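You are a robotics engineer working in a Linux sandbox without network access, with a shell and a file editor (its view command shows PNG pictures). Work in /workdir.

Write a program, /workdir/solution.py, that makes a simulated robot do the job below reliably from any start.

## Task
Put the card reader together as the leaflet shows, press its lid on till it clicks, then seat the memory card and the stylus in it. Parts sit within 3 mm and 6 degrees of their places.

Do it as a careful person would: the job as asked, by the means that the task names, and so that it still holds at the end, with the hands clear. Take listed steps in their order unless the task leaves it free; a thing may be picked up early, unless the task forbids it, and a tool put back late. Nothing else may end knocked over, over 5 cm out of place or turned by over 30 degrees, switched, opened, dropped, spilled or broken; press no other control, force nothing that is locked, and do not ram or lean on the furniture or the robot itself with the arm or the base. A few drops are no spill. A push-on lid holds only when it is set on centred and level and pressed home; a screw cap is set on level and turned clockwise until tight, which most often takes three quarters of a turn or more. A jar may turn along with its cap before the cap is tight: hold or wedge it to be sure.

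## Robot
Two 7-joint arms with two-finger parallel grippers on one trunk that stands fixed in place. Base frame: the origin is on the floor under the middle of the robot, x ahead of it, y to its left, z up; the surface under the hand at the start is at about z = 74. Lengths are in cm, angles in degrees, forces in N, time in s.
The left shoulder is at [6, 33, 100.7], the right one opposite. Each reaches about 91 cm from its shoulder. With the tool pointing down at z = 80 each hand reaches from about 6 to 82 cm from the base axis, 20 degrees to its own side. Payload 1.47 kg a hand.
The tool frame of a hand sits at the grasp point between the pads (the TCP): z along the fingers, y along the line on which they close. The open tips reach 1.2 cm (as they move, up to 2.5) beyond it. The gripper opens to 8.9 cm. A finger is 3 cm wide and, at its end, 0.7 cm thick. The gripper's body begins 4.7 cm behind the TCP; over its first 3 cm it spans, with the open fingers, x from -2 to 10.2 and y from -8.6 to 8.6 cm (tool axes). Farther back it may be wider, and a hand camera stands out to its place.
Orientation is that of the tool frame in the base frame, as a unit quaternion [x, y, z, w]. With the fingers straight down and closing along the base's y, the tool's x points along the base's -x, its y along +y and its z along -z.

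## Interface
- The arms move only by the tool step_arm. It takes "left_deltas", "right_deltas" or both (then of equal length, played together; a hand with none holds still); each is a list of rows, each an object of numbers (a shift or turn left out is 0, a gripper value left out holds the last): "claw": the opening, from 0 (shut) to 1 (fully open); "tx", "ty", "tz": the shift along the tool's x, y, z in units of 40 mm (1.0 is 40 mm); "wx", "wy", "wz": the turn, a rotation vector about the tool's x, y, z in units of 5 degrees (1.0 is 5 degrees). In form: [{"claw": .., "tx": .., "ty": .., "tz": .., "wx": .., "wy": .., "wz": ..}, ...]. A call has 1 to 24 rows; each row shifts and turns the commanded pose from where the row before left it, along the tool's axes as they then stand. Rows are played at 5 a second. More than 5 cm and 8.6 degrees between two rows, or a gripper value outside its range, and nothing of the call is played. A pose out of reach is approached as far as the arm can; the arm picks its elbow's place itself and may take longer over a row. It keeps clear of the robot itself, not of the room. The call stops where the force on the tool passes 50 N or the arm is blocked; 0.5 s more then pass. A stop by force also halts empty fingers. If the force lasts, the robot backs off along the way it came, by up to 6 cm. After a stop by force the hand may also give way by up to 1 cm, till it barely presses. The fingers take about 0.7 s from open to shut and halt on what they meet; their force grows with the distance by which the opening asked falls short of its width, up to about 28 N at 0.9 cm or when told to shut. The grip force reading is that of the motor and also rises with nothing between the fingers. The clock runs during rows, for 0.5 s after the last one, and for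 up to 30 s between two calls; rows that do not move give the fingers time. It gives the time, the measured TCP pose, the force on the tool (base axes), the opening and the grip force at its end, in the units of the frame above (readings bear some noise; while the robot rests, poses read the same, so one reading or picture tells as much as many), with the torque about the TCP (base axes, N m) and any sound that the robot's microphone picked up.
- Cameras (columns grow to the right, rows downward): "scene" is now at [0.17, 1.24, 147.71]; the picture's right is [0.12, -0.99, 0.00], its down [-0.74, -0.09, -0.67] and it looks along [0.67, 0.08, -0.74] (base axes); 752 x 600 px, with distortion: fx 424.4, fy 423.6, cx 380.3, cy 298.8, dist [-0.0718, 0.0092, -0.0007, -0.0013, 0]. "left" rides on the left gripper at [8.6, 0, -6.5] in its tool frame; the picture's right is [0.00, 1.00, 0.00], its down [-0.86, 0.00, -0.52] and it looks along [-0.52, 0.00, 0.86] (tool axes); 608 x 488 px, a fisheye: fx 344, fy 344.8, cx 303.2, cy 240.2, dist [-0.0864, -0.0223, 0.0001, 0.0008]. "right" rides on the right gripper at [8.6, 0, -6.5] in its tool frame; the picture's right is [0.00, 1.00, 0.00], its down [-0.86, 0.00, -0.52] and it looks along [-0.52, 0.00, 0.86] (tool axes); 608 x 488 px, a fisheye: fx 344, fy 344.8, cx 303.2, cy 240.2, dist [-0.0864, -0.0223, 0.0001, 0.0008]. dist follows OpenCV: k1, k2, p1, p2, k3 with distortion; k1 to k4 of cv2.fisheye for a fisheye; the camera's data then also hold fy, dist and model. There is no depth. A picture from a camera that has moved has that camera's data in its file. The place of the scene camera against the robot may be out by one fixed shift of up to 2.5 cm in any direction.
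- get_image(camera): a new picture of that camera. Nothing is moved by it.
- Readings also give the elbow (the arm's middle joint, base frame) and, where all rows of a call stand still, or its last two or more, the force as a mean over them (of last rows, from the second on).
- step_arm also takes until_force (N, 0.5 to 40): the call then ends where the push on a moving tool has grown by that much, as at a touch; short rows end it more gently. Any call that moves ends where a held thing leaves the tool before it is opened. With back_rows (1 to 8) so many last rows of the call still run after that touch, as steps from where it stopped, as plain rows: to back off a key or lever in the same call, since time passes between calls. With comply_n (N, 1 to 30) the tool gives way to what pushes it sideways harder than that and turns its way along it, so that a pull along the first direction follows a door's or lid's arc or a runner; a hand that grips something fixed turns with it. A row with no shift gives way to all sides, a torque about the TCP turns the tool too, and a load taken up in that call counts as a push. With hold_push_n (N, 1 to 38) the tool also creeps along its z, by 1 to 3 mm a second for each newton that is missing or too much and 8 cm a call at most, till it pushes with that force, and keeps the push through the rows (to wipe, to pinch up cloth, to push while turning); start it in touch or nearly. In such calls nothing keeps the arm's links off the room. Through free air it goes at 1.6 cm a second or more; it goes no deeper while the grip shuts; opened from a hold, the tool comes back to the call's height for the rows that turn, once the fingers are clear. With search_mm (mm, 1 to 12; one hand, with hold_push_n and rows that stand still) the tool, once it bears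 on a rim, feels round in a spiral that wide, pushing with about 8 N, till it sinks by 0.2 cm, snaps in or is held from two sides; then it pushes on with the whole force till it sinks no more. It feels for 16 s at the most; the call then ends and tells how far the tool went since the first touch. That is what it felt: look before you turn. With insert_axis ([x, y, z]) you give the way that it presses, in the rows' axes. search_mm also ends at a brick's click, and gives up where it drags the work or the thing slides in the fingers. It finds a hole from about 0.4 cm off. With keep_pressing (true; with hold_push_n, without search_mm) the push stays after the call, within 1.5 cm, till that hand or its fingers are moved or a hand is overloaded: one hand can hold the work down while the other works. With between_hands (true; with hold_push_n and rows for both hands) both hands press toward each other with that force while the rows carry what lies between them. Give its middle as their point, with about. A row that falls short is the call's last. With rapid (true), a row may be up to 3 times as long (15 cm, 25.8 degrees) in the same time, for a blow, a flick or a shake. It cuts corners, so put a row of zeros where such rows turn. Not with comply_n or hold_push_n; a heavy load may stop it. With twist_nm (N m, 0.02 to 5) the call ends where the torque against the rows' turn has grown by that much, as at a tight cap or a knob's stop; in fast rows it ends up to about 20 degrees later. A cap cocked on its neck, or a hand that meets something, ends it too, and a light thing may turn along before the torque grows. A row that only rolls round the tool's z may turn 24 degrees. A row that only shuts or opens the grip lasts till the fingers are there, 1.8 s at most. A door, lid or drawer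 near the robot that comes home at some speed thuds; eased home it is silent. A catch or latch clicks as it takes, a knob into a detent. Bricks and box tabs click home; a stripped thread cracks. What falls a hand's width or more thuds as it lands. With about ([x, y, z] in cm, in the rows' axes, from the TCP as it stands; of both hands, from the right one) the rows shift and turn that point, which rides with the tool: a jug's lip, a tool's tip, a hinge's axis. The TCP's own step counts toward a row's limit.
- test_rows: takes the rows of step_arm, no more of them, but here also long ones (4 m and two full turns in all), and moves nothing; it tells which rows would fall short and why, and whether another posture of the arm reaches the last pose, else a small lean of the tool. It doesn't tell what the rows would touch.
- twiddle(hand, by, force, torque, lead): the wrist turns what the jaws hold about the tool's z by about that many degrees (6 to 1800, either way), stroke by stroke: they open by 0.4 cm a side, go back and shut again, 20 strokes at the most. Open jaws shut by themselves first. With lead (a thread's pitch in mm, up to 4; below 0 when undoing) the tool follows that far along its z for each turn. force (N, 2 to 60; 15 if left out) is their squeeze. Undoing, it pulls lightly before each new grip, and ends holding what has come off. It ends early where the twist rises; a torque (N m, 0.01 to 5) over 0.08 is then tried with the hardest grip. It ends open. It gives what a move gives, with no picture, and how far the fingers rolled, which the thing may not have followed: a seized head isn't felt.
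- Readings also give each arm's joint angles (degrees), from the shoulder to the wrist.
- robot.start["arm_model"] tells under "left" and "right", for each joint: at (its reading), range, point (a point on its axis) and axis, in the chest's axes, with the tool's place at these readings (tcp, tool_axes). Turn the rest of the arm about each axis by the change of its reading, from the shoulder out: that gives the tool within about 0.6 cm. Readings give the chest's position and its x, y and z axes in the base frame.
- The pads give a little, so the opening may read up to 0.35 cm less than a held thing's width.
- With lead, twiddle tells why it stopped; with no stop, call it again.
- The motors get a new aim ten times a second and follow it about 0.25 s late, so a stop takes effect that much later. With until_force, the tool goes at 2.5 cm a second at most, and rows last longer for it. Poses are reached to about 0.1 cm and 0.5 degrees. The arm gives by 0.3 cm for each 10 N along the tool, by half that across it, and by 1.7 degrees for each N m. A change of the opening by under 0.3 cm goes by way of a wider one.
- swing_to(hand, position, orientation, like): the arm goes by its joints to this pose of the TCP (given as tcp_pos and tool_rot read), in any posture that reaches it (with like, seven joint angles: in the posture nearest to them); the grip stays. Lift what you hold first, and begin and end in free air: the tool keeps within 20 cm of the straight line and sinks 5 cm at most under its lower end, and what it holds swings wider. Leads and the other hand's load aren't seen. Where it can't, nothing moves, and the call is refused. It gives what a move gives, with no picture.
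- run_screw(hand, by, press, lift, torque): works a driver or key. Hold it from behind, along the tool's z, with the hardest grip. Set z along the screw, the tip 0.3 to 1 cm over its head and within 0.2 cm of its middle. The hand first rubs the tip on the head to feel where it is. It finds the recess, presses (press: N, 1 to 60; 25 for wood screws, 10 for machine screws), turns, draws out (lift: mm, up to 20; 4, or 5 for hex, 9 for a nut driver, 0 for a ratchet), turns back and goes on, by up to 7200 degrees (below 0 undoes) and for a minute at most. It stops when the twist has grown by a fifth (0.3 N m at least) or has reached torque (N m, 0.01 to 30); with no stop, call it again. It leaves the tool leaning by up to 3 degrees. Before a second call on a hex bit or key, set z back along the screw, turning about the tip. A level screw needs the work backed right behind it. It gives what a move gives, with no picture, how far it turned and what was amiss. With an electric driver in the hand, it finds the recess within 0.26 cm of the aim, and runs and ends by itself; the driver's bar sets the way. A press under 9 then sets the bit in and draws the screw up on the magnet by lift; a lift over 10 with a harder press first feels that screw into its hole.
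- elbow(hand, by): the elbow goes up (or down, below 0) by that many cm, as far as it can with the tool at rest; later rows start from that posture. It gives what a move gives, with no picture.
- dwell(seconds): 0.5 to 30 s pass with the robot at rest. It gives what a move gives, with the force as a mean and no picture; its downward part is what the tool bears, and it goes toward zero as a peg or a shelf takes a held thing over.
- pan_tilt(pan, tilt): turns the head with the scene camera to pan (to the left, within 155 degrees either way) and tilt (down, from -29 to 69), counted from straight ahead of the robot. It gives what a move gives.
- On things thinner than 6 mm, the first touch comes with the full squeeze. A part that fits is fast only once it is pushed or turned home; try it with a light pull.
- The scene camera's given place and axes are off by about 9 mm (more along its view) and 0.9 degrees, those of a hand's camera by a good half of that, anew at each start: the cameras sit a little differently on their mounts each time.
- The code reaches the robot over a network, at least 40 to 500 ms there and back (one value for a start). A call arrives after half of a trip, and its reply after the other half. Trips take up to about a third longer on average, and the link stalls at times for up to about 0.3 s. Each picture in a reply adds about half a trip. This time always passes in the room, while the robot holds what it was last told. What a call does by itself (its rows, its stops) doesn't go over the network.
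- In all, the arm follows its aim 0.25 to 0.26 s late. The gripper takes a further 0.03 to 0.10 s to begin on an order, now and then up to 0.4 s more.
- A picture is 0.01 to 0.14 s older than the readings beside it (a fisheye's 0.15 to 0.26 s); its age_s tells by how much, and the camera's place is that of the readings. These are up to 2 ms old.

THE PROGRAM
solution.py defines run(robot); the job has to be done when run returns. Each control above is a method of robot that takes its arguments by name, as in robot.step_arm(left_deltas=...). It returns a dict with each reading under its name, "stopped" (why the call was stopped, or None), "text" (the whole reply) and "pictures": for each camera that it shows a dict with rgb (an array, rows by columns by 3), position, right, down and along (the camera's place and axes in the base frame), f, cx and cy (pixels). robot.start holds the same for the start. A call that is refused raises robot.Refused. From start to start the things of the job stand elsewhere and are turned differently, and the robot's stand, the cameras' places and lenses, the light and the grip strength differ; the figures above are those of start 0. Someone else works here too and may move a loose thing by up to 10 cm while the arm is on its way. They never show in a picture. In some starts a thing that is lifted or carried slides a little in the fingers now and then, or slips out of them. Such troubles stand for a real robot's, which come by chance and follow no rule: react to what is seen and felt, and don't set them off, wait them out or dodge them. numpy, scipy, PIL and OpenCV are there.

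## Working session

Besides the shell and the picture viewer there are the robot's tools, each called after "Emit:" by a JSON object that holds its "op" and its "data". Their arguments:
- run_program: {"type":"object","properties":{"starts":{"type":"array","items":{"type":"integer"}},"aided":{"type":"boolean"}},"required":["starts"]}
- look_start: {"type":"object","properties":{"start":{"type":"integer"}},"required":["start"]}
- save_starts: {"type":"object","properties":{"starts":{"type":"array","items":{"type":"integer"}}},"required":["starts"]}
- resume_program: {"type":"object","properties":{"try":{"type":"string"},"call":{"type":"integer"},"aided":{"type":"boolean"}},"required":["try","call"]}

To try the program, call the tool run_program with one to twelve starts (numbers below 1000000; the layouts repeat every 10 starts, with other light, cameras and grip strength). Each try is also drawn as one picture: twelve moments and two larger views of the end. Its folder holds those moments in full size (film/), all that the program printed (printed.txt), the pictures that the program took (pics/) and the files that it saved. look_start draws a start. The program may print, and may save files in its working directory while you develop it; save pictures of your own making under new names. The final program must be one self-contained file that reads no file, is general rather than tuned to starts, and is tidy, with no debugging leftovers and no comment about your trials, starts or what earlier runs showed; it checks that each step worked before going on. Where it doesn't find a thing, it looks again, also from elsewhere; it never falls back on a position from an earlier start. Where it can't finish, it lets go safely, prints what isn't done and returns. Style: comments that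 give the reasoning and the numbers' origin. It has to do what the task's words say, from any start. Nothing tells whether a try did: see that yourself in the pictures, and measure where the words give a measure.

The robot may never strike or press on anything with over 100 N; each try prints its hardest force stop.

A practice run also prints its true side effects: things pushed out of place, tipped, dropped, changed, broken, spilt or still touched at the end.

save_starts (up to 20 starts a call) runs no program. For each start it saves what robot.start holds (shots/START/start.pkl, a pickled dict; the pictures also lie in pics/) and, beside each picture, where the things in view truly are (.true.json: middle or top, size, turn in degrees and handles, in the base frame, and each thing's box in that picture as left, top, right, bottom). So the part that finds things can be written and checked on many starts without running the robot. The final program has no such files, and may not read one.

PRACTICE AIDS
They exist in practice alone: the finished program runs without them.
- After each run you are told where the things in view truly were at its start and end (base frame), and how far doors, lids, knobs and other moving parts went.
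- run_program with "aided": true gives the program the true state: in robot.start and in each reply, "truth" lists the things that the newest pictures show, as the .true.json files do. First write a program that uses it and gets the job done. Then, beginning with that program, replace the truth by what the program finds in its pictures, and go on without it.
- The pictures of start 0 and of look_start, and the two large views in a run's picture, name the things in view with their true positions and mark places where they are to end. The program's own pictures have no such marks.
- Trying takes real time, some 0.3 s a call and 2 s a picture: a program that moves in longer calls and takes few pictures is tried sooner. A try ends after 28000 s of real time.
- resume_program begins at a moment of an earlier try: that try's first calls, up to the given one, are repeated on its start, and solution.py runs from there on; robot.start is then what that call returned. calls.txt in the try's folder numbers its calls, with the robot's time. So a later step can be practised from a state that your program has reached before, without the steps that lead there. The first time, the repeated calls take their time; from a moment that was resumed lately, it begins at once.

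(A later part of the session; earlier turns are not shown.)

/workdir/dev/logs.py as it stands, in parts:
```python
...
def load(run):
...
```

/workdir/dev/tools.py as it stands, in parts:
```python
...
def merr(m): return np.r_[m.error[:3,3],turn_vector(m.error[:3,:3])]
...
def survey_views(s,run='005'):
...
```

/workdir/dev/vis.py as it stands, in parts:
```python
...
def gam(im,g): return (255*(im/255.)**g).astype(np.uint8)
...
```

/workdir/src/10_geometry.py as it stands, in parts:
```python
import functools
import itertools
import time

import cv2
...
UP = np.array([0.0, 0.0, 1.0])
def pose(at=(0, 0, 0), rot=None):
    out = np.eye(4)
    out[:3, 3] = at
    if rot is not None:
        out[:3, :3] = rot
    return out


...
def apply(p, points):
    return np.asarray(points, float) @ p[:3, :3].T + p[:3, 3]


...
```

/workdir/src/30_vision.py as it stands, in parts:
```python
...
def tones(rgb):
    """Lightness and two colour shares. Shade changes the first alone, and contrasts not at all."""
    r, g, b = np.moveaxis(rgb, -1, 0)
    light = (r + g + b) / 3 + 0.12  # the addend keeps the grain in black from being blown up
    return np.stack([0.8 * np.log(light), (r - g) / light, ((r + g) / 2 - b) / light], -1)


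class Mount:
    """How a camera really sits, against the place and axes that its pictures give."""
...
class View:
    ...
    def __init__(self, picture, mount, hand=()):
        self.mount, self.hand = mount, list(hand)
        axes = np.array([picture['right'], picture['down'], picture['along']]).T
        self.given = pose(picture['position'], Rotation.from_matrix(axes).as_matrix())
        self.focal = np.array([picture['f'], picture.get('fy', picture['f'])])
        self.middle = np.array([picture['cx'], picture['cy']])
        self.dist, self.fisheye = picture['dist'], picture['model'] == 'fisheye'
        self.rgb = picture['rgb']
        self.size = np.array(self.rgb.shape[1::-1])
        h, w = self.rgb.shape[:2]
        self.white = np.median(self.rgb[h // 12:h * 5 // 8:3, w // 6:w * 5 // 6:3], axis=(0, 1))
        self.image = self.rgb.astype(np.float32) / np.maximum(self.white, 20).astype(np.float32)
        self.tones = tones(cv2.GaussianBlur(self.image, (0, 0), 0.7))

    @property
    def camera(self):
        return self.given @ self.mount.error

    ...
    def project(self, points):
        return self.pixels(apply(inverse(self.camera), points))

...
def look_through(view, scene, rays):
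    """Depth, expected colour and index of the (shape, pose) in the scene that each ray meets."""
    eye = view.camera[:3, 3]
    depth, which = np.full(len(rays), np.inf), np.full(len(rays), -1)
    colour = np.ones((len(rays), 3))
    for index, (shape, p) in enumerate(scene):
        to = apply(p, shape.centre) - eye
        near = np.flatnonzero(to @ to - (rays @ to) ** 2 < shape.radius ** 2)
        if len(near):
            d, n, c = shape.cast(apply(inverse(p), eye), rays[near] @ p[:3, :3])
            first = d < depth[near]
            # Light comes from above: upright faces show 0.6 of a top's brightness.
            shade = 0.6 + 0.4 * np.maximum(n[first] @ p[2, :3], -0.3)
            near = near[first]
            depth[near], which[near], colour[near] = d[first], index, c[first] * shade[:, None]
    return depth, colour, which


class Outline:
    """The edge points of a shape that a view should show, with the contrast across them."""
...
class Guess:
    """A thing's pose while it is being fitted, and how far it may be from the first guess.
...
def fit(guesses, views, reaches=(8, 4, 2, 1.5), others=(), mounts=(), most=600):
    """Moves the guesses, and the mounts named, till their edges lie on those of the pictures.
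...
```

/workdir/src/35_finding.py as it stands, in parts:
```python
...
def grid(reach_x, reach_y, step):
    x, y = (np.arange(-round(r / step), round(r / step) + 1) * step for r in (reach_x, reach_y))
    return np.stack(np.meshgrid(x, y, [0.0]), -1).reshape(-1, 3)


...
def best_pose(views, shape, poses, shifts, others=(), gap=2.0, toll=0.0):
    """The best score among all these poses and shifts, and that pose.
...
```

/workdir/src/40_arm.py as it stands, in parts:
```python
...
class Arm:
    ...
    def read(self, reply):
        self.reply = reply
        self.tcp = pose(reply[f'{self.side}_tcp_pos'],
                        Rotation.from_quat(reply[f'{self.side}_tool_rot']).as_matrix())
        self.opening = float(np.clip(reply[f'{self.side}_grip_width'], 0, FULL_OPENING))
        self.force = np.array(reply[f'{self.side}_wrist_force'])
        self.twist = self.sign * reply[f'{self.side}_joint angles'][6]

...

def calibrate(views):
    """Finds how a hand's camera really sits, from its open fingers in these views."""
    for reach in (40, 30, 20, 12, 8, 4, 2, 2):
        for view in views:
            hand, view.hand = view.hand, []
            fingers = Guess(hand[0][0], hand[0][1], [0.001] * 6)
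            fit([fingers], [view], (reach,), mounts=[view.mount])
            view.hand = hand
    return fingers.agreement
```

```bash
cd /workdir && cat src/70_job.py dev/tools.py dev/t5.py dev/debug.py dev/logs.py
```

```text
# ---------------------------------------------------------------------------
# The job
# ---------------------------------------------------------------------------
WORK_SPOT = np.array([46.0, 0.0])  # here both hands reach the reader with any turn of the wrist
TOUCH = 3.0  # N; the force reading's noise stays under 2 N


class Job(Cell):
    """Moves the parts, and checks each move."""

    def pick(self, name, move):
        """Looks closely at a part, then grips it as planned."""
        arm, planned = move.arm, self.things[name]
        self.park(self.other(arm))
        relief, opening = self.relief(), min(move.width + 4, FULL_OPENING)
        above = raised(shifted(move.pick, -2 * move.pick[:3, 2]), 2.5)
        # A second picture from beside the first tells the height of a part that isn't lying flat.
        spots = np.array([raised(above @ pose(by), up) for up in (0, 2, 4, 7, 10)
                          for by in ([0, 0, 0], [0, 6, 0], [0, -6, 0], [6, 0, 0], [-6, 0, 0])])
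        cost = strain(arm.shoulder, spots) + norm(spots[:, :3, 3] - above[:3, 3], 1)
        cost[relief.room(relief.wide, spots, arm.points(opening)) < 1] = np.inf
        first, views = spots[cost.argmin()], []
        cost[norm((spots - first)[:, :2, 3], 1) < 3] = np.inf
        for p in [spots[cost.argmin()]] * int(np.isfinite(cost.min())) + [first]:
            arm.travel(p, relief, opening)
            views.append(arm.look())
        others = scene_of(self.standing(name))
        start = best_pose(views, SHAPES[name], [planned], grid(1.2, 1.2, 0.08), others, toll=0.05)[1]
        guess = measure(name, start, views, self.things, (8, 4, 2, 1.5))
        if guess.agreement < SEEN:
            self.lost.add(name)
            raise Trouble(f'the {name} is not where it was')
        found = self.things[name] = nearest_alike(name, guess.pose, planned)
        if norm(apply(found, SHAPES[name].corners) - apply(planned, SHAPES[name].corners), 1).max() > 0.7:
            raise Trouble(f'the {name} lies differently from what was thought')

        grasp = found @ inverse(planned) @ move.pick
        target = grasp @ inverse(views[-1].tool) @ arm.tcp
        arm.travel(raised(target, 2.5), self.relief(), move.width + 2 * GAP)
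        self.lost.add(name)  # from here on the fingers may have moved it
        if arm.move(target, 0.3, until_force=TOUCH + 1) and arm.tcp[2, 3] > target[2, 3] + 0.25:
            raise Trouble(f'the fingers met something on their way to the {name}')
        arm.width = move.width
        arm.grip(0)
        if not arm.holds() or arm.opening > move.width + 0.3:
            arm.grip(arm.opening + 2 * GAP + move.width * (not arm.holds()))
            raise Trouble(f'the fingers missed the {name}')
        arm.load = (name, raised(inverse(grasp), 0) @ raised(found, target[2, 3] - arm.tcp[2, 3]))
        self.lost.discard(name)

    def lift(self, arm):
        """Slowly out of whatever the part stands in."""
        if arm.move(raised(arm.aim, 1.5), 0.4):
            raise Trouble(f'the {arm.load[0]} did not come up')

    def release(self, arm):
        name, in_hand = arm.load
        self.things[name] = arm.tcp @ in_hand
        arm.load = None
        arm.grip(arm.width + 2 * GAP)
        clear = raised(arm.aim, 2.4)  # the deepest grasp
        arm.play(line(arm.aim, clear, 0.4))
        arm.play([raised(clear, 1.5)] * 4, min(arm.width + 4, FULL_OPENING))

    def watch(self, arm, point):
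        """Sets the idle hand's camera 24 cm to its own side of a point, looking down on it aslant."""
        rot = rz(-90 * arm.sign) @ ry(-32) @ DOWN
        camera = pose([0, 0, 0], rot) @ arm.camera_on_tool
        place = pose(point - 24 * camera[:3, 2] - camera[:3, 3], rot)
        relief = self.relief()
        room = relief.room(relief.wide, place[None], arm.points(FULL_OPENING))[0]
        place = raised(place, max(1.5 - room, 0))
        if norm(place[:3, 3] - arm.aim[:3, 3]) > 1.5:
            arm.travel(place, relief, FULL_OPENING)

    def both_views(self, arm):
        own, side = arm.look(), self.other(arm).look()
        side.hand += own.hand
        # The two arms' ideas of the room differ by a few millimetres; a fit may take that out.
        side.mount = Mount(side.mount.error, 0.15, 0.2)
        return [own, side]

    def held_guess(self, arm, views, others):
        """Where the held part is. Between flat pads it can only slide, or pivot about their axis."""
        name, in_hand = arm.load
        tool = views[0].tool
        pivot = pose([0, 0, tip_depth(arm.width) - 0.6])
        poses = [tool @ pivot @ pose(rot=ry(a)) @ inverse(pivot) @ in_hand
                 for a in (0, -5, 5, -10, 10, -17, 17, -25, 25)]
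        slides = grid(0.96, 0.96, 0.08) @ (tool[:3, :3] @ rx(90)).T
        p = best_pose(views, SHAPES[name], poses, slides, others, 1.5, toll=0.06)[1]
        return Guess(SHAPES[name], p, [0.3, 0.1, 0.3, 1, 4, 1.5], tool[:3, :3])

    def reader_guesses(self, name, views, others):
        """Guesses for the parts of the reader by which a part's seat is found, the surest first."""
        names = [self.landmark()] + [SEATS[name][0]] * (SEATS[name][0] != self.landmark())
        if name == 'lid':  # it hides the board
            names = ['shell', 'battery']
        was = self.things[names[0]]
        others = others + scene_of(self.standing(names[0], name))
        turns = [was @ pose(rot=rz(a)) for a in (0, -3, 3)]
        self.move_reader(names[0], best_pose(views, SHAPES[names[0]], turns, grid(0.7, 0.7, 0.07),
                                             others, 1.5, toll=0.1)[1])
        return {n: Guess(SHAPES[n], self.things[n], [0.2, 0.2, 0.1, 0.3, 0.3, 3]) for n in names}

    def adopt_reader(self, guesses):
        first = next(iter(guesses))
        if guesses[first].agreement < 0.3:
            self.lost.add(self.landmark())
            raise Trouble('the reader is not where it was')
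        self.move_reader(first, guesses[first].pose)
        for name, guess in guesses.items():
            if guess.agreement > 0.3:
                self.things[name] = guess.pose

    def sight(self, arm):
        """Measures the held part and the reader, with both hands' cameras at once."""
        name = arm.load[0]
        views = self.both_views(arm)
        held = self.held_guess(arm, views, scene_of(self.standing()))
        hosts = self.reader_guesses(name, views, [(held.shape, held.pose)])
        fit([held, *hosts.values()], views, (4, 2, 1.5), scene_of(self.standing(*hosts)),
            [views[1].mount])
        self.adopt_reader(hosts)
        if held.agreement < 0.25:
            raise Trouble(f'the {name} is not to be made out in the hand')
        arm.load = (name, inverse(views[0].tool) @ held.pose)
        # From the camera's idea of the tool's pose to the arm's own, which the moves go by.
        return arm.tcp @ inverse(views[0].tool)

    def target(self, arm):
        """The tool's pose that puts the held part in its seat."""
        name, in_hand = arm.load
        held, seat = arm.tcp @ in_hand, self.seat(name)
        if name == 'stylus' and abs(wrap(2 * heading(seat[:3, :3].T @ held[:3, 0]))) > 40:
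            seat = pose(seat[:3, 3], rz(heading(held[:3, 0])))  # it is turned once it is in
        return nearest_alike(name, seat, held) @ inverse(in_hand)

    def insert(self, arm, goal):
        """Carries the held part to its seat and lowers it in. Tries again where it stops on the rim."""
        name = arm.load[0]
        entry = SEATS[name][2]
        hover = entry + (3.0 if name == 'lid' else 1.4)  # the lid must leave the shell in sight
        arm.travel(raised(goal @ inverse(arm.load[1]), hover), self.relief())
        self.watch(self.other(arm), goal[:3, 3] + entry * UP)
        for attempt in range(9):
            # The clearances, 0.3 to 0.8 mm, are no wider than the arm's scatter, so a second
            # try often does it. After every other one it looks again, or feels for the hole.
            if attempt % 2 or attempt == 0:
                home = self.sight(arm) @ self.target(arm)
            over = raised(home, entry + 0.3)
            start = raised(arm.aim, max(over[2, 3] - arm.aim[2, 3], 0))
            level = raised(over, min(start[2, 3] - over[2, 3], 0.6))
            arm.play(line(arm.aim, start, 0.3) + line(start, level, 0.4, 3) + line(level, over, 0.2),
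                     until_force=2 * TOUCH)
            arm.play(line(arm.aim, over, 0.1) + line(over, raised(home, -0.3), 0.1), until_force=TOUCH)
            if not arm.holds():
                raise Trouble(f'the {name} left the fingers')
            if arm.tcp[2, 3] - home[2, 3] > 0.25 and attempt in (4, 6, 8):
                arm.play([arm.aim] * 3, hold_push_n=6, search_mm=2,
                         insert_axis=(arm.aim[:3, :3].T @ -UP).tolist())
            if arm.tcp[2, 3] - home[2, 3] < entry - 0.3:
                break
        else:
            raise Trouble(f'the {name} does not go in')
        if arm.tcp[2, 3] - home[2, 3] > 0.1 and name != 'lid':
            arm.move(raised(arm.aim, home[2, 3] - arm.aim[2, 3] - 0.4), 0.1, until_force=8)

    def turn_in_seat(self, arm):
        name, in_hand = arm.load
        held = arm.tcp @ in_hand
        turn = rz(heading(nearest_alike(name, self.seat(name), held)[:3, 0]) - heading(held[:3, 0]))
        path = line(held, pose(held[:3, 3], turn @ held[:3, :3]), 1, 5)
        arm.play([p @ inverse(in_hand) for p in path + path[-1:]])

    def inspect(self, name, arm):
        """Looks with both cameras whether a part, let go of, is in its seat and the rest still are."""
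        views = self.both_views(arm)
        hosts = self.reader_guesses(name, views, [(SHAPES[name], self.things[name])])
        others = scene_of(self.standing(name))
        seat = nearest_alike(name, self.seat(name), self.things[name])
        shifts = np.vstack([raised(np.eye(4), z)[:3, 3] + grid(0.3, 0.3, 0.1)
                            for z in np.arange(-0.3, 1.0, 0.1)])
        start = best_pose(views, SHAPES[name], [self.things[name], seat], shifts, others, 1.5, 0.05)[1]
        part = Guess(SHAPES[name], start, [0.3, 0.3, 0.3, 6, 6, 8])
        fit([part, *hosts.values()], views, (6, 4, 2, 1.5), scene_of(self.standing(name, *hosts)),
            [views[1].mount])
        self.things[name] = part.pose
        if part.agreement < SEEN:
            self.lost.add(name)
        self.adopt_reader(hosts)
        for earlier in list(self.seated):
            self.check(earlier, views)
        return name not in self.lost and self.in_seat(name)

    def press_lid(self, arm):
        """Presses on the lid with the tips of both fingers, one over each long wall, till it clicks."""
        opening = 3.6  # the light pipe passes between the tips
        top = self.things['lid'] @ pose([0, 0, 2.4 + tip_depth(opening)])
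        tools = np.array([pose(top[:3, 3], attitude(heading(top[:3, 0]) + a)) for a in (0, 180)])
        tool = tools[(strain(arm.shoulder, tools) + norm(tools - arm.aim, (1, 2))).argmin()]
        arm.travel(raised(tool, 1.0), self.relief(), opening)
        arm.move(raised(tool, -1.0), 0.1, until_force=TOUCH)
        clicked = False
        for force in (12, 24, 36):
            arm.play([arm.aim] * 12, hold_push_n=force)
            clicked = 'click' in arm.reply['text']
            if clicked:
                break
        arm.play(line(arm.aim, raised(arm.aim, 4), 0.5))
        arm.play([arm.aim] * 3, FULL_OPENING)
        self.things['lid'] = self.seat('lid')
        return clicked

    def set_down(self, arm, goal):
        """Puts the held part on the table, and sees how it has come to rest."""
        name = arm.load[0]
        arm.travel(raised(goal @ inverse(arm.load[1]), 1.5), self.relief())
        views, others = [arm.look()], scene_of(self.standing())
        held = self.held_guess(arm, views, others)
        fit([held], views, (4, 2, 1.5), others)
        if held.agreement > SEEN:
            arm.load = (name, inverse(views[0].tool) @ held.pose)
        tool = nearest_alike(name, goal, arm.tcp @ arm.load[1]) @ inverse(arm.load[1])
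        arm.play(line(arm.aim, raised(tool, 1), 0.4, 3) + line(raised(tool, 1), raised(tool, -1), 0.15),
                 until_force=TOUCH)
        self.release(arm)
        guess = measure(name, self.things[name], [arm.look()], self.things, (8, 4, 2, 1.5))
        self.things[name] = guess.pose
        if guess.agreement < SEEN:
            self.lost.add(name)

    def goals(self, name):
        """Where a part is to go, with an added cost for poses that need one more move."""
        if name == 'shell':
            spot = self.free_spot(WORK_SPOT, 12, name)
            return [(pose(spot, rz(yaw)), 0) for yaw in (0, 180)]
        if SEATS[name][0] not in self.seated:  # its seat is still to come: about there
            return [(pose([*WORK_SPOT, TABLE + 0.5]), 0)]
        if name == 'stylus' and not self.only_turned(name):
            return [(self.seat(name) @ pose(rot=rz(yaw)), 3 * bool(yaw)) for yaw in range(0, 180, 30)]
        return [(self.seat(name), 0)]

    def only_turned(self, name):
        return name == 'stylus' and (np.abs(self.misfit(name)[:3]) < [0.3, 0.3, 9]).all()

    def plan(self, name, direct=True):
        work = self.things['shell'][:2, 3] if self.seated else self.free_spot(WORK_SPOT, 12, 'shell')
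        side = 1 if centre_of(name, self.things[name])[1] > work[1] else -1
        spot = self.free_spot(work[:2] + [2, 17 * side], 9, name)
        return plan(name, self.things[name], self.goals(name), spot, self.arms, self.relief(name), direct)

    def neighbours(self, name):
        """The loose parts by their distance from a part, seen from above; the nearest first."""
        def points(part):
            return apply(self.things[part], SHAPES[part].points[::4])[:, :2]

        outline = cv2.convexHull(points(name).astype(np.float32))
        return sorted((min(-cv2.pointPolygonTest(outline, tuple(q), True) for q in points(part)), part)
                      for part in STEPS if part in self.things and part not in self.seated + [name])

    def put_aside(self, name):
        move = self.plan(name, direct=False)
        if move is None:
            raise Trouble(f'there is no way to get hold of the {name}')
        self.pick(name, move)
        self.lift(move.arm)
        self.set_down(move.arm, move.goal)

    def advance(self, name):
        """Makes the next move toward getting a part into its place."""
        for needed in (self.landmark(), name):
            if needed in self.lost:
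                return self.search(needed)
        arm = next((arm for arm in self.arms if arm.load), None)
        if arm:
            goal = self.target(arm) @ arm.load[1]
        else:
            distance, nearest = (self.neighbours(name) + [(np.inf, None)])[0]
            move = None if name == 'shell' and distance < 0.1 else self.plan(name)
            if move is None and distance < 6 and nearest != 'shell':
                return self.search(nearest) if nearest in self.lost else self.put_aside(nearest)
            if move is None:
                raise Trouble(f'there is no way to get hold of the {name}')
            arm, goal = move.arm, move.goal
            turning = name != 'shell' and self.only_turned(name)
            self.pick(name, move)
            if not turning:
                self.lift(arm)
            if name == 'shell' or not move.final:
                self.set_down(arm, goal)
                if move.final and name not in self.lost:
                    self.seated.append(name)
                return None
        if arm.load[0] == 'stylus' and self.only_turned(name):
            self.turn_in_seat(arm)
        else:
            self.insert(arm, goal)
        self.release(arm)
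        if name == 'lid':
            self.press_lid(arm)
        if self.inspect(name, arm):
            self.seated.append(name)
        return None
import sys,glob,pickle,json
sys.path.insert(0,'/workdir/dev')
for f in sorted(glob.glob('/workdir/src/*.py')): exec(compile(open(f).read(),f,'exec'))
from vis import pic,sheet,gam
np.set_printoptions(precision=3,suppress=True,linewidth=160)
def overlay(view,items,t,half,n=520,g=.8,others=(),asp=.75,color=True):
    """zoom on t with the outlines of (shape,pose) items"""
    c=view.project(np.array(t,float)); d=norm(np.array(t)-view.camera[:3,3]); hp=half/d*view.focal[0]
    s=n/2/hp; M=np.array([[-s,0,n/2+s*c[0]],[0,-s,n*asp/2+s*c[1]]])
    if not view.fisheye: M=np.array([[s,0,n/2-s*c[0]],[0,s,n*asp/2-s*c[1]]])
    im=gam(cv2.warpAffine(np.ascontiguousarray(view.rgb[...,::-1]),M,(n,int(n*asp)),flags=cv2.INTER_CUBIC),g).copy()
    for k,(sh,p) in enumerate(items):
        o=Outline(view,sh,p,others=list(others)+[x for j,x in enumerate(items) if j!=k],most=5000)
        off,w=o.match(p,2)
        for uv,a,b in zip(view.project(apply(p,o.points)),off,w):
            q=M@np.r_[uv,1]
            cv2.circle(im,(int(q[0]*16),int(q[1]*16)),14,(0,255,255) if (b>.3 and abs(a)<.7) else (255,0,255),-1,cv2.LINE_AA,4)
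    return im
def ortho(view,p,z,w,h,s=80,g=.8,c=(0,0),grid=1.):
    u,v=np.meshgrid((np.arange(int(w*s))+.5)/s-w/2+c[0],c[1]+h/2-(np.arange(int(h*s))+.5)/s)
    m=view.project(apply(p,np.stack([u,v,0*u+z],-1))).astype(np.float32)
    im=gam(cv2.remap(view.rgb,m[...,0],m[...,1],cv2.INTER_CUBIC)[...,::-1],g).copy()
    for x in np.arange(-20,20,grid):
        for y in np.arange(-20,20,grid):
            cv2.drawMarker(im,(int((x-c[0]+w/2)*s),int((h/2-y+c[1])*s)),(0,255,255) if abs(x)+abs(y)>1e-6 else (0,0,255),cv2.MARKER_CROSS,5)
    return im
def merr(m): return np.r_[m.error[:3,3],turn_vector(m.error[:3,:3])]
def pstr(p): return '%s yaw %.2f tilt %.2f'%(p[:3,3],heading(p[:3,0]),angle_between(p[:3,2],UP))
def refine(build,P,free,items,reach=2,iters=4,prior=.1):
    """items: list of (views,pose). Fits the dims in dict P (keys free), poses fixed."""
    P=dict(P);P0=dict(P)
    def edges(sh): return np.concatenate([q.edges for s in sh.solids for q in [s]+s.cuts])
    for it in range(iters):
        sh=build(**P);E0=edges(sh)
        dE=[(edges(build(**{**P,k:P[k]+1e-3}))-E0)/1e-3 for k in free]
        H=np.eye(len(free))/prior**2;b=np.array([P0[k]-P[k] for k in free])/prior**2
        for views,p in items:
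            for v in views:
                o=Outline(v,sh,p,most=5000);off,w=o.match(p,reach);w=w/(1+(off/(.35*reach))**2)
                e=sh.edge[o.index];s=sh.share[o.index][:,None];uv=v.project(apply(p,o.points))
                J=np.stack([((v.project(apply(p,o.points+1e-3*(d[e,0]*(1-s)+d[e,1]*s)))-uv)*o.across).sum(1)/1e-3 for d in dE],1)
                H+=J.T@(J*w[:,None]);b+=J.T@(w*off)
        for k,x in zip(free,np.linalg.solve(H,b)): P[k]=float(P[k]+x)
    return P
def show(P): print(', '.join('%s=%.3f'%kv for kv in P.items()))
def pair(v): return v
FLAT=[3,3,.001,.01,.01,20]; FREE=[3,3,3,20,20,20]
def nominal(s,c):
    d=pickle.load(open(f'/workdir/shots/{s}/start.pkl','rb'))
    v=View(d['pictures'][c],Mount()); T=pose(d[c+'_tcp_pos'],Rotation.from_quat(d[c+'_tool_rot']).as_matrix())
    return pose((inverse(T)@v.given)[:3,3],ry(-31.05)@rz(90))
def _box(x0,x1,y0,y1,z0,z1): return prism(rect(x0,x1,min(y0,y1),max(y0,y1)),z0,z1,(.1,.1,.1))
def fing0(w):
    t=2.46-5.5+np.sqrt(5.5**2-(w/2-.9)**2);h=w/2;out=[]
    for s in(-1,1):
        out+=[_box(-1.52,1.52,s*(h+.16),s*(h+.74),t-3.55,t),prism(oblong(3.72,2.96,.2),0,.14,(.1,.1,.1),place=pose([0,s*(h+(.02 if s>0 else .16)),t-1.82],np.array([[0,1,0],[0,0,1],[1,0,0.]]))),_box(-.75,.75,s*(h+.74),s*(h+1.42),t-3.5,t-.96)]
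    return Shape(out)
def calib0(pics,ws,N):
    m=Mount();V=[View(p,m) for p in pics]
    # dark silhouette search for a first shift
    G=[Guess(fing0(w),v.given@inverse(N),[.001]*3+[.001]*3) for v,w in zip(V,ws)]
    for reach in (40,30,20,12,8,4,2,2):
        m0=m.error.copy()
        for v,g in zip(V,G): fit([g],[v],(reach,),mounts=[m])
    print('calib',merr(m),[round(g.agreement,2) for g in G]);return m
NAMES={'reader shell':'shell','circuit board':'board','battery pack':'battery','brass sleeve':'sleeve','red button':'button','light pipe':'pipe','memory card':'card','reader stylus tool':'stylus','reader lid':'lid','leaflet':'leaflet'}
def truth_of(L):
    T={}
    for r in L.values():
        for t in r.get('truth') or []: T[NAMES.get(t['name'],t['name'])]=t
    return T
def survey_views(s,run='005'):
    M=pickle.load(open('/workdir/dev/mounts005.pkl','rb'))
    L=pickle.load(open(f'/workdir/runs/{run}_start{s}/log.pkl','rb'));V=[]
    for c in('left','right'):
        m=Mount();m.error=M[s,c];N=inverse(nominal(s,c))
        for i in range(4):
            v=View(pic(L[c+str(i)]),m);T=v.given@N;v.hand=[(finger_shape(8.88),T),(knuckle_shape(8.88),T)];V.append(v)
    return V,View(pic(L['scene']),Mount()),truth_of(L)
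from tools import *
for s in map(int,sys.argv[1].split(',')):
    V,S,T=survey_views(s);t0=time.time()
    for k in (0,4): 
        V[k].mount.error=np.eye(4);calibrate(V[k:k+3])
    things={'leaflet':refine_leaflet(find_leaflet(S),V)}
    t=T['leaflet'];print('==',s,'leaflet',(things['leaflet']@[0,9.55,0,1])[:2]-t['centre'][:2],round(heading(things['leaflet'][:3,0])-t['yaw'],1),round(time.time()-t0,1))
    for n in SEARCH_ORDER:
        t0=time.time();g=find(n,V,things)
        if g is None: print(n,'NONE',round(time.time()-t0,1));continue
        things[n]=g.pose
        if n in T:
            t=T[n];print('%-8s'%n,np.round(g.centre-t['centre'],2),'yaw %.0f/%.0f tilt %.0f/%.0f'%(heading(g.pose[:3,0]),t['yaw'],angle_between(g.pose[:3,2],UP),t['tilt']),'agr %.2f'%g.agreement,'%.1fs'%(time.time()-t0))
        else: print('%-8s'%n,np.round(g.pose[:3,3],1),'agr %.2f'%g.agreement,end='; ' if n!='card holder' else '\n')
    pickle.dump(things,open(f'dev/things{s}.pkl','wb'))


# ======================= development only =======================
import pickle, traceback
np.set_printoptions(precision=2, suppress=True, linewidth=170)
LOG = []
def note(*a):
    print(*a); LOG.append(('note', ' '.join(str(x) for x in a)))
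def pstr(p): return '%s y%.1f t%.1f' % (p[:3, 3], heading(p[:3, 0]), angle_between(p[:3, 2], UP))
def dstr(a, b):
    d = inverse(a) @ b
    return 'mm%s deg%s' % (np.round(10 * d[:3, 3], 1), np.round(turn_vector(d[:3, :3]), 1))
class Tap:
    def __init__(s, robot): s.r = robot; s.start = robot.start; s.Refused = robot.Refused; s.n = 0; s.truth = {}
    def __getattr__(s, k):
        f = getattr(s.r, k)
        def call(**kw):
            r = f(**kw); s.n += 1
            for t in r.get('truth') or []: s.truth[t['name']] = t
            LOG.append(('call', s.n, k, {a: (b if not a.endswith('deltas') else len(b)) for a, b in kw.items()}, {a: b for a, b in r.items() if a not in ('pictures', 'truth')}))
            return r
        return call
_look = Arm.look
def look(s):
    v = _look(s); v.n = s.robot.n; v.side = s.side
    LOG.append(('view', v, {k: p.copy() for k, p in JOB[0].things.items()}, s.load))
    return v
Arm.look = look
JOB = []
def dump():
    out = []
    for e in LOG:
        if e[0] == 'view':
            v = e[1]
            pic = dict(rgb=cv2.imencode('.png', v.rgb)[1], given=v.given, tool=v.tool, error=v.mount.error, focal=v.focal, middle=v.middle, dist=v.dist, n=v.n, side=v.side,
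                       hand=[(float(np.abs(s.corners[:, 1]).max()), p) for s, p in v.hand[::2]])
            out.append(('view', pic, e[2], e[3]))
        else: out.append(e)
    pickle.dump(out, open('log.pkl', 'wb'))
def restore(robot):
    import base64
    st = pickle.loads(base64.b64decode(STATE))
    job = Job.__new__(Job); job.robot = Tap(robot); job.things = st['things']; job.seated = st['seated']; job.arms = []
    job.__dict__.update(st.get('extra', {}))
    for side, d in st['arms'].items():
        a = Arm.__new__(Arm); a.robot = job.robot; a.side = side; a.sign = 1 if side == 'left' else -1
        a.read(robot.start); a.aim = d.get('aim', a.tcp.copy()); a.shoulder = d['shoulder']; a.mount = Mount(d['error']); a.camera_on_tool = d['camera_on_tool']; a.load = d['load']
        a.__dict__.update(d.get('extra', {}))
        job.arms.append(a)
    JOB.append(job); return job
from tools import *
def load(run):
    L=pickle.load(open(f'/workdir/runs/{run}/log.pkl','rb'));V={};C={}
    for e in L:
        if e[0]=='view':
            d=e[1];g=d['given']
            v=View(dict(rgb=cv2.imdecode(d['rgb'],1),right=g[:3,0],down=g[:3,1],along=g[:3,2],position=g[:3,3],f=d['focal'][0],fy=d['focal'][1],cx=d['middle'][0],cy=d['middle'][1],dist=d['dist'],model='fisheye'),Mount(d['error']))
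            v.tool=d['tool'];v.side=d['side'];v.n=d['n'];v.things=e[2];v.load=e[3];v.hand=[]
            for y,p in d['hand']:
                o=round(2*(y-1.42),2);v.hand+=[(finger_shape(o),p),(knuckle_shape(o),p)]
            V[d['n']]=v
        elif e[0]=='call': C[e[1]]=e
    return V,C
def raw(v): return np.ascontiguousarray(v.rgb[::-1,::-1,::-1])
def tcp_of(c,side): r=c[4];return pose(r[side+'_tcp_pos'],Rotation.from_quat(r[side+'_tool_rot']).as_matrix())
```

```bash
cd /workdir && cat > dev/t16.py <<'EOF'
from tools import *
M=pickle.load(open('/workdir/dev/mounts005.pkl','rb'))
for k,v in M.items(): print(k, merr(Mount(v)))
ims=[]
for s in (0,2,5):
    V,S,T=survey_views(s)
    for k in (0,4):
        v=V[k];im=gam(np.ascontiguousarray(v.rgb[...,::-1]),.7).copy()
        for err,col in ((v.mount.error.copy(),(0,255,255)),(np.eye(4),(255,0,255))):
            v.mount.error=err;hand,v.hand=v.hand,[]
            o=Outline(v,hand[0][0],hand[0][1],most=5000);v.hand=hand
            for uv in v.project(apply(hand[0][1],o.points)): cv2.circle(im,(int(uv[0]*16),int(uv[1]*16)),14,col,-1,cv2.LINE_AA,4)
        ims.append(im)
cv2.imwrite('/tmp/a.png',np.vstack([np.hstack(ims[0::2]),np.hstack(ims[1::2])]))
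EOF
python dev/t16.py; cat dev/vis.py | head -40
```

```text
(0, 'left') [ 0.017 -0.301  0.709 -0.342 -0.427  0.338]
(0, 'right') [-0.317 -0.23   0.74  -0.484  0.22   0.244]
(1, 'left') [ 0.046  0.13  -0.58  -0.046  0.219 -0.167]
(1, 'right') [-0.118 -0.149 -0.426  0.359 -0.449  0.337]
(2, 'left') [-0.185 -0.053  0.344  0.053  0.184 -0.447]
(2, 'right') [-0.04   0.119 -0.122  0.436 -0.023  0.011]
(3, 'left') [ 0.028  0.34   0.272 -0.311 -0.006 -0.6  ]
(3, 'right') [-0.077 -0.634 -0.247 -0.531 -0.143 -0.304]
(4, 'left') [-0.393  0.499 -0.99  -0.837  0.133  0.181]
(4, 'right') [-0.337  0.202  0.211 -0.177  0.548 -0.265]
(5, 'left') [-0.038  0.253 -0.199 -0.279 -0.227  0.38 ]
(5, 'right') [-0.09   0.897  0.214  0.722  0.437 -0.148]
(6, 'left') [-0.216  0.342  0.358 -0.672 -0.068 -0.282]
(6, 'right') [ 0.269  0.594 -0.804 -0.319  0.386 -0.342]
(7, 'left') [-0.021  0.806 -0.285 -0.205  0.309  0.001]
(7, 'right') [ 0.301 -0.669  1.721 -0.106  0.55   0.433]
(8, 'left') [-0.162  0.258 -1.175 -0.215 -0.527  0.172]
(8, 'right') [0.597 0.308 0.3   0.183 0.423 0.221]
(9, 'left') [ 0.046 -0.625 -0.699  0.09   1.087  0.214]
(9, 'right') [-0.372 -0.402 -0.717 -0.18   0.082  0.049]
import numpy as np,cv2,pickle,glob
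from scipy.spatial.transform import Rotation as Rot
def rz(a): return Rot.from_euler('z',a,degrees=True).as_matrix()
def pic(r): return list(r['pictures'].values())[0]
def proj(c,P):
    M=np.array([c['right'],c['down'],c['along']]); q=(np.asarray(P,float)-c['position'])@M.T
    r=np.hypot(q[...,0],q[...,1])+1e-12; th=np.arctan2(r,q[...,2]); k=c['dist']
    if c['model']=='fisheye':
        d=th*(1+k[0]*th**2+k[1]*th**4+k[2]*th**6+k[3]*th**8)
        return np.stack([c['f']*d*q[...,0]/r+c['cx'],c['fy']*d*q[...,1]/r+c['cy']],-1)
    x=q[...,0]/q[...,2];y=q[...,1]/q[...,2];r2=x*x+y*y;g=1+k[0]*r2+k[1]*r2*r2
    return np.stack([c['f']*(x*g+2*k[2]*x*y+k[3]*(r2+2*x*x))+c['cx'],c['fy']*(y*g+k[2]*(r2+2*y*y)+2*k[3]*x*y)+c['cy']],-1)
def gam(im,g): return (255*(im/255.)**g).astype(np.uint8)
def plane(c,o,ex,ey,w,h,s,g=1,grid=True):
    u,v=np.meshgrid((np.arange(int(w*s))+.5)/s-w/2,h/2-(np.arange(int(h*s))+.5)/s)
    P=np.array(o)+u[...,None]*ex+v[...,None]*ey
    m=proj(c,P).astype(np.float32)
    im=gam(cv2.remap(c['rgb'],m[...,0],m[...,1],cv2.INTER_CUBIC)[...,::-1],g).copy()
    if grid:
        for x in range(-int(w/2),int(w/2)+1):
            for y in range(-int(h/2),int(h/2)+1):
                cv2.drawMarker(im,(int((x+w/2)*s),int((h/2-y)*s)),(0,255,255) if x or y else (0,0,255),cv2.MARKER_CROSS,5)
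    return im
def zoom(c,t,half,n=600,g=1):
    a=np.array(t)-c['position'];a/=np.linalg.norm(a);ex=np.cross(a,[0,0,1.]) if abs(a[2])<.97 else -c['right']
    ex=ex-a*(a@ex);ex/=np.linalg.norm(ex);ey=np.cross(ex,a)
    return plane(c,t,ex,ey,2*half,1.5*half,n/2/half,g,False)
def sheet(ims,n,f):
    h=max(i.shape[0] for i in ims);w=max(i.shape[1] for i in ims)
    ims=[np.pad(i,((0,h-i.shape[0]),(0,w-i.shape[1]),(0,0))) for i in ims]
    while len(ims)%n: ims.append(ims[0]*0)
    cv2.imwrite(f,np.vstack([np.hstack(ims[i:i+n]) for i in range(0,len(ims),n)]))
```

View /tmp/a.png

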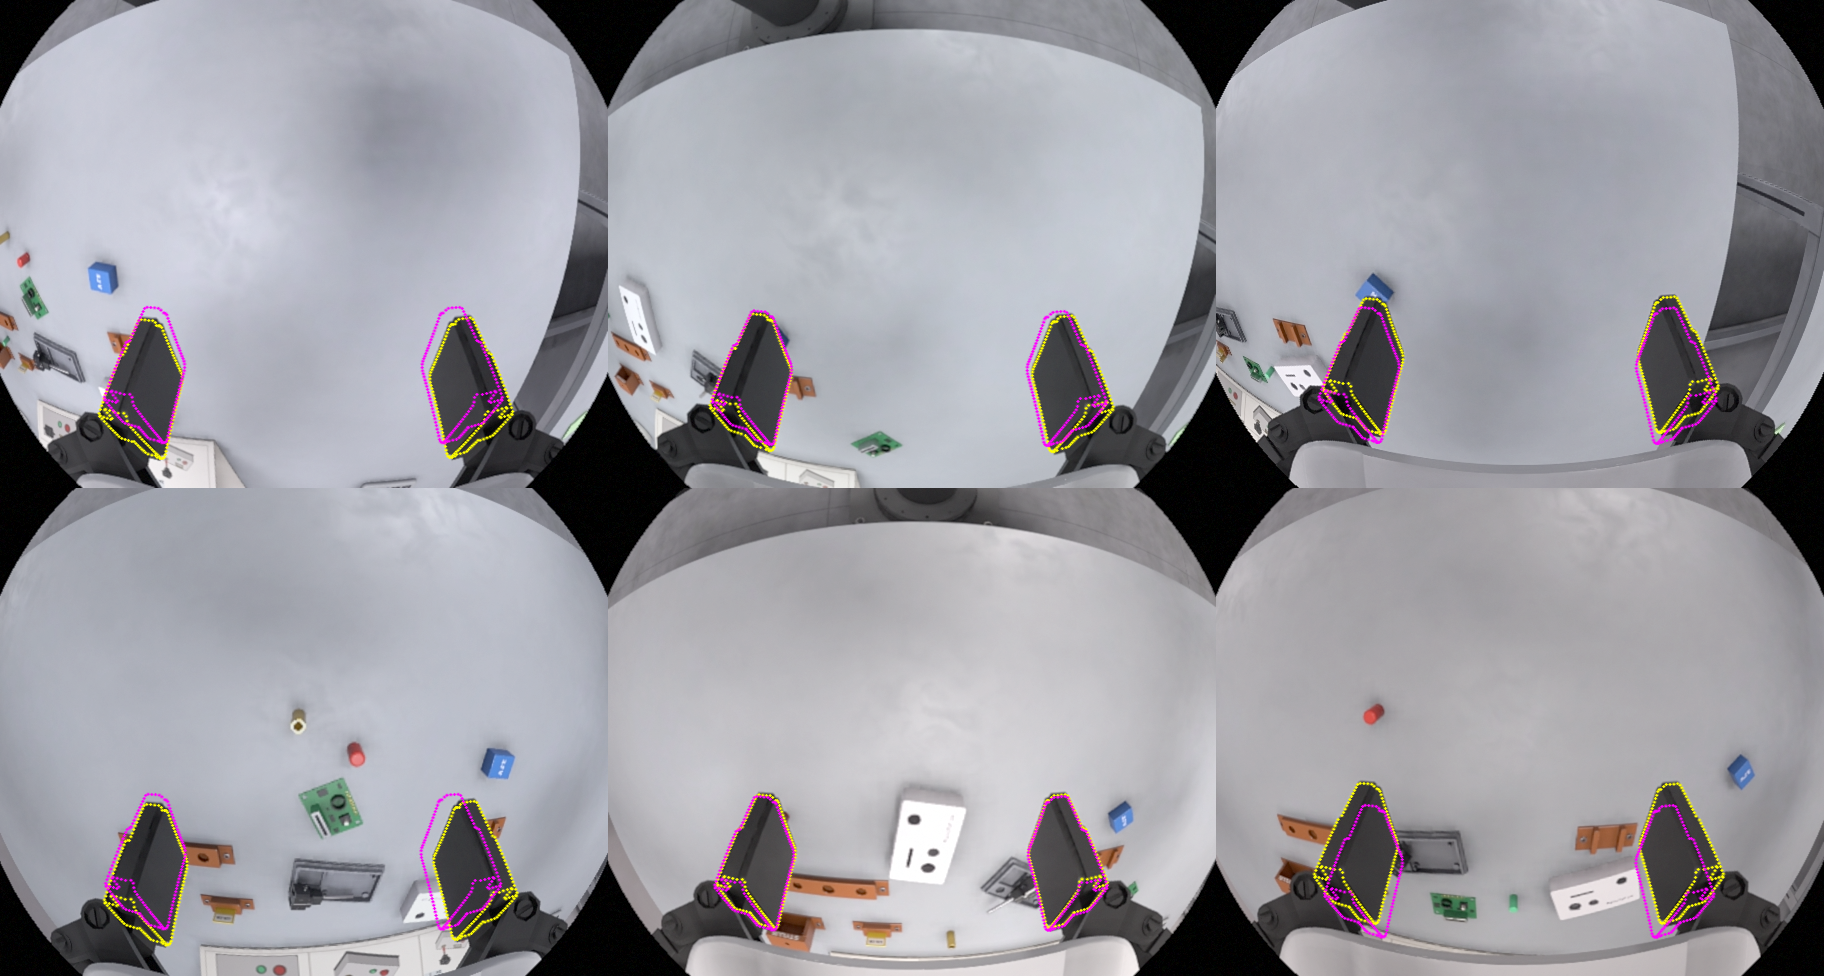

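```bash
cd /workdir && python - <<'EOF'
import re
p='src/30_vision.py';s=open(p).read()
s=s.replace("""            depth[near], which[near], colour[near] = d[first], index, c[first] * shade[:, None]
    return depth, colour, which""","""            depth[near], which[near], colour[near] = d[first], index, c[first] * shade[:, None]
    return depth, np.maximum(colour, 0.15), which  # with stray light, nothing looks darker""")
s=s.replace("""        self.rgb = picture['rgb']
        self.size = np.array(self.rgb.shape[1::-1])
        h, w = self.rgb.shape[:2]
        self.white = np.median(self.rgb[h // 12:h * 5 // 8:3, w // 6:w * 5 // 6:3], axis=(0, 1))
        self.image = self.rgb.astype(np.float32) / np.maximum(self.white, 20).astype(np.float32)
        self.tones = tones(cv2.GaussianBlur(self.image, (0, 0), 0.7))
""","""        self.rgb = picture['rgb']
        self.size = np.array(self.rgb.shape[1::-1])
        h, w = self.rgb.shape[:2]
        table = np.median(self.rgb[h // 12:h * 5 // 8:3, w // 6:w * 5 // 6:3], axis=(0, 1))
        self.show(self.rgb / np.maximum(table, 20))

    def show(self, image):
        self.image = image.astype(np.float32)
        self.tones = tones(cv2.GaussianBlur(self.image, (0, 0), 0.7))
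""")
open(p,'w').write(s)
p='src/10_geometry.py';s=open(p).read()
s=s.replace("import functools\nimport itertools\nimport time\n","import copy\nimport functools\nimport itertools\n")
open(p,'w').write(s)
p='src/40_arm.py';s=open(p).read()
i=s.index("def calibrate(views):")
s=s[:i]+'''def fingers_alone(views):
    """One hand's pictures as one, in which the lightest pixels leave only the open fingers dark."""
    view = copy.copy(views[0])
    view.show(np.max([v.image for v in views], 0))
    view.hand = view.hand[1:]
    return view, Guess(*views[0].hand[0], [0.001] * 6)


def calibrate(views):
    """Finds how a hand's camera really sits, from its open fingers in these views."""
    view, fingers = fingers_alone(views)
    axes = view.camera[:3, :3]
    shifts = np.vstack([grid(1.6, 1.6, 0.16) + z * UP for z in np.arange(-2.8, 2.9, 0.2)])
    found = best_pose([view], fingers.shape, [fingers.pose], shifts @ axes.T, gap=4)[1]
    view.mount.error = view.mount.error @ pose((fingers.pose - found)[:3, 3] @ axes)
    fit([fingers], [view], (8, 4, 2, 2), mounts=[view.mount])
    return fingers.agreement
'''
open(p,'w').write(s)
EOF
sed -i 's/^import sys,glob,pickle,json/import sys,glob,pickle,json,time/' dev/tools.py
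cat > dev/t17.py <<'EOF'
from tools import *
for s in range(10):
    V,S,T=survey_views(s)
    for k in (0,4): 
        ref=merr(V[k].mount);t0=time.time()
        V[k].mount.error=np.eye(4);a=calibrate(V[k:k+4]);print(s,k,'%.2f'%a,merr(V[k].mount)-ref,'%.1fs'%(time.time()-t0), np.median(V[k].image[365:385,135:160]))
EOF
python dev/t17.py
```

```text
0 0 0.99 [-0.04   0.095 -0.126  0.158  0.173 -0.064] 0.3s 0.2060606
0 4 0.98 [ 0.02   0.094 -0.129  0.159 -0.108  0.001] 0.3s 0.21019109
1 0 1.00 [ 0.014  0.059 -0.111 -0.049 -0.056  0.013] 0.2s 0.2027972
1 4 1.00 [-0.035  0.021 -0.088 -0.256  0.127 -0.059] 0.2s 0.18055555
2 0 0.98 [-0.002  0.057 -0.107 -0.068  0.028  0.019] 0.2s 0.1954023
2 4 1.00 [ 0.009  0.016 -0.088 -0.295 -0.031  0.008] 0.2s 0.25287357
3 0 1.00 [ 0.005  0.074 -0.117  0.037 -0.017  0.01 ] 0.2s 0.20588236
3 4 0.98 [ 0.017  0.103 -0.13   0.218 -0.066 -0.007] 0.2s 0.195
4 0 1.00 [-0.009  0.161 -0.141  0.491  0.039 -0.008] 0.3s 0.10526316
4 4 1.00 [ 0.038  0.079 -0.12   0.071 -0.172  0.015] 0.2s 0.2215909
5 0 1.00 [-0.038  0.084 -0.118  0.083  0.161 -0.044] 0.2s 0.18571429
5 4 1.00 [ 0.046 -0.005 -0.086 -0.422 -0.2    0.045] 0.2s 0.21678321
6 0 1.00 [-0.019  0.113 -0.13   0.263  0.09  -0.016] 0.2s 0.1875
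6 4 0.99 [ 0.059  0.092 -0.107  0.158 -0.224  0.085] 0.2s 0.21782178
7 0 1.00 [ 0.01   0.087 -0.118  0.114 -0.043  0.013] 0.3s 0.22377622
7 4 0.97 [ 0.011  0.046 -0.101 -0.159 -0.059  0.006] 0.2s 0.22772278
8 0 1.00 [-0.079  0.089 -0.113  0.115  0.325 -0.06 ] 0.2s 0.1411043
8 4 1.00 [ 0.038  0.047 -0.101 -0.127 -0.169  0.025] 0.2s 0.22797927
9 0 0.98 [ 0.072  0.053 -0.108 -0.082 -0.299  0.064] 0.2s 0.18867925
9 4 0.99 [-0.004  0.066 -0.106 -0.021  0.011 -0.016] 0.2s 0.2
```

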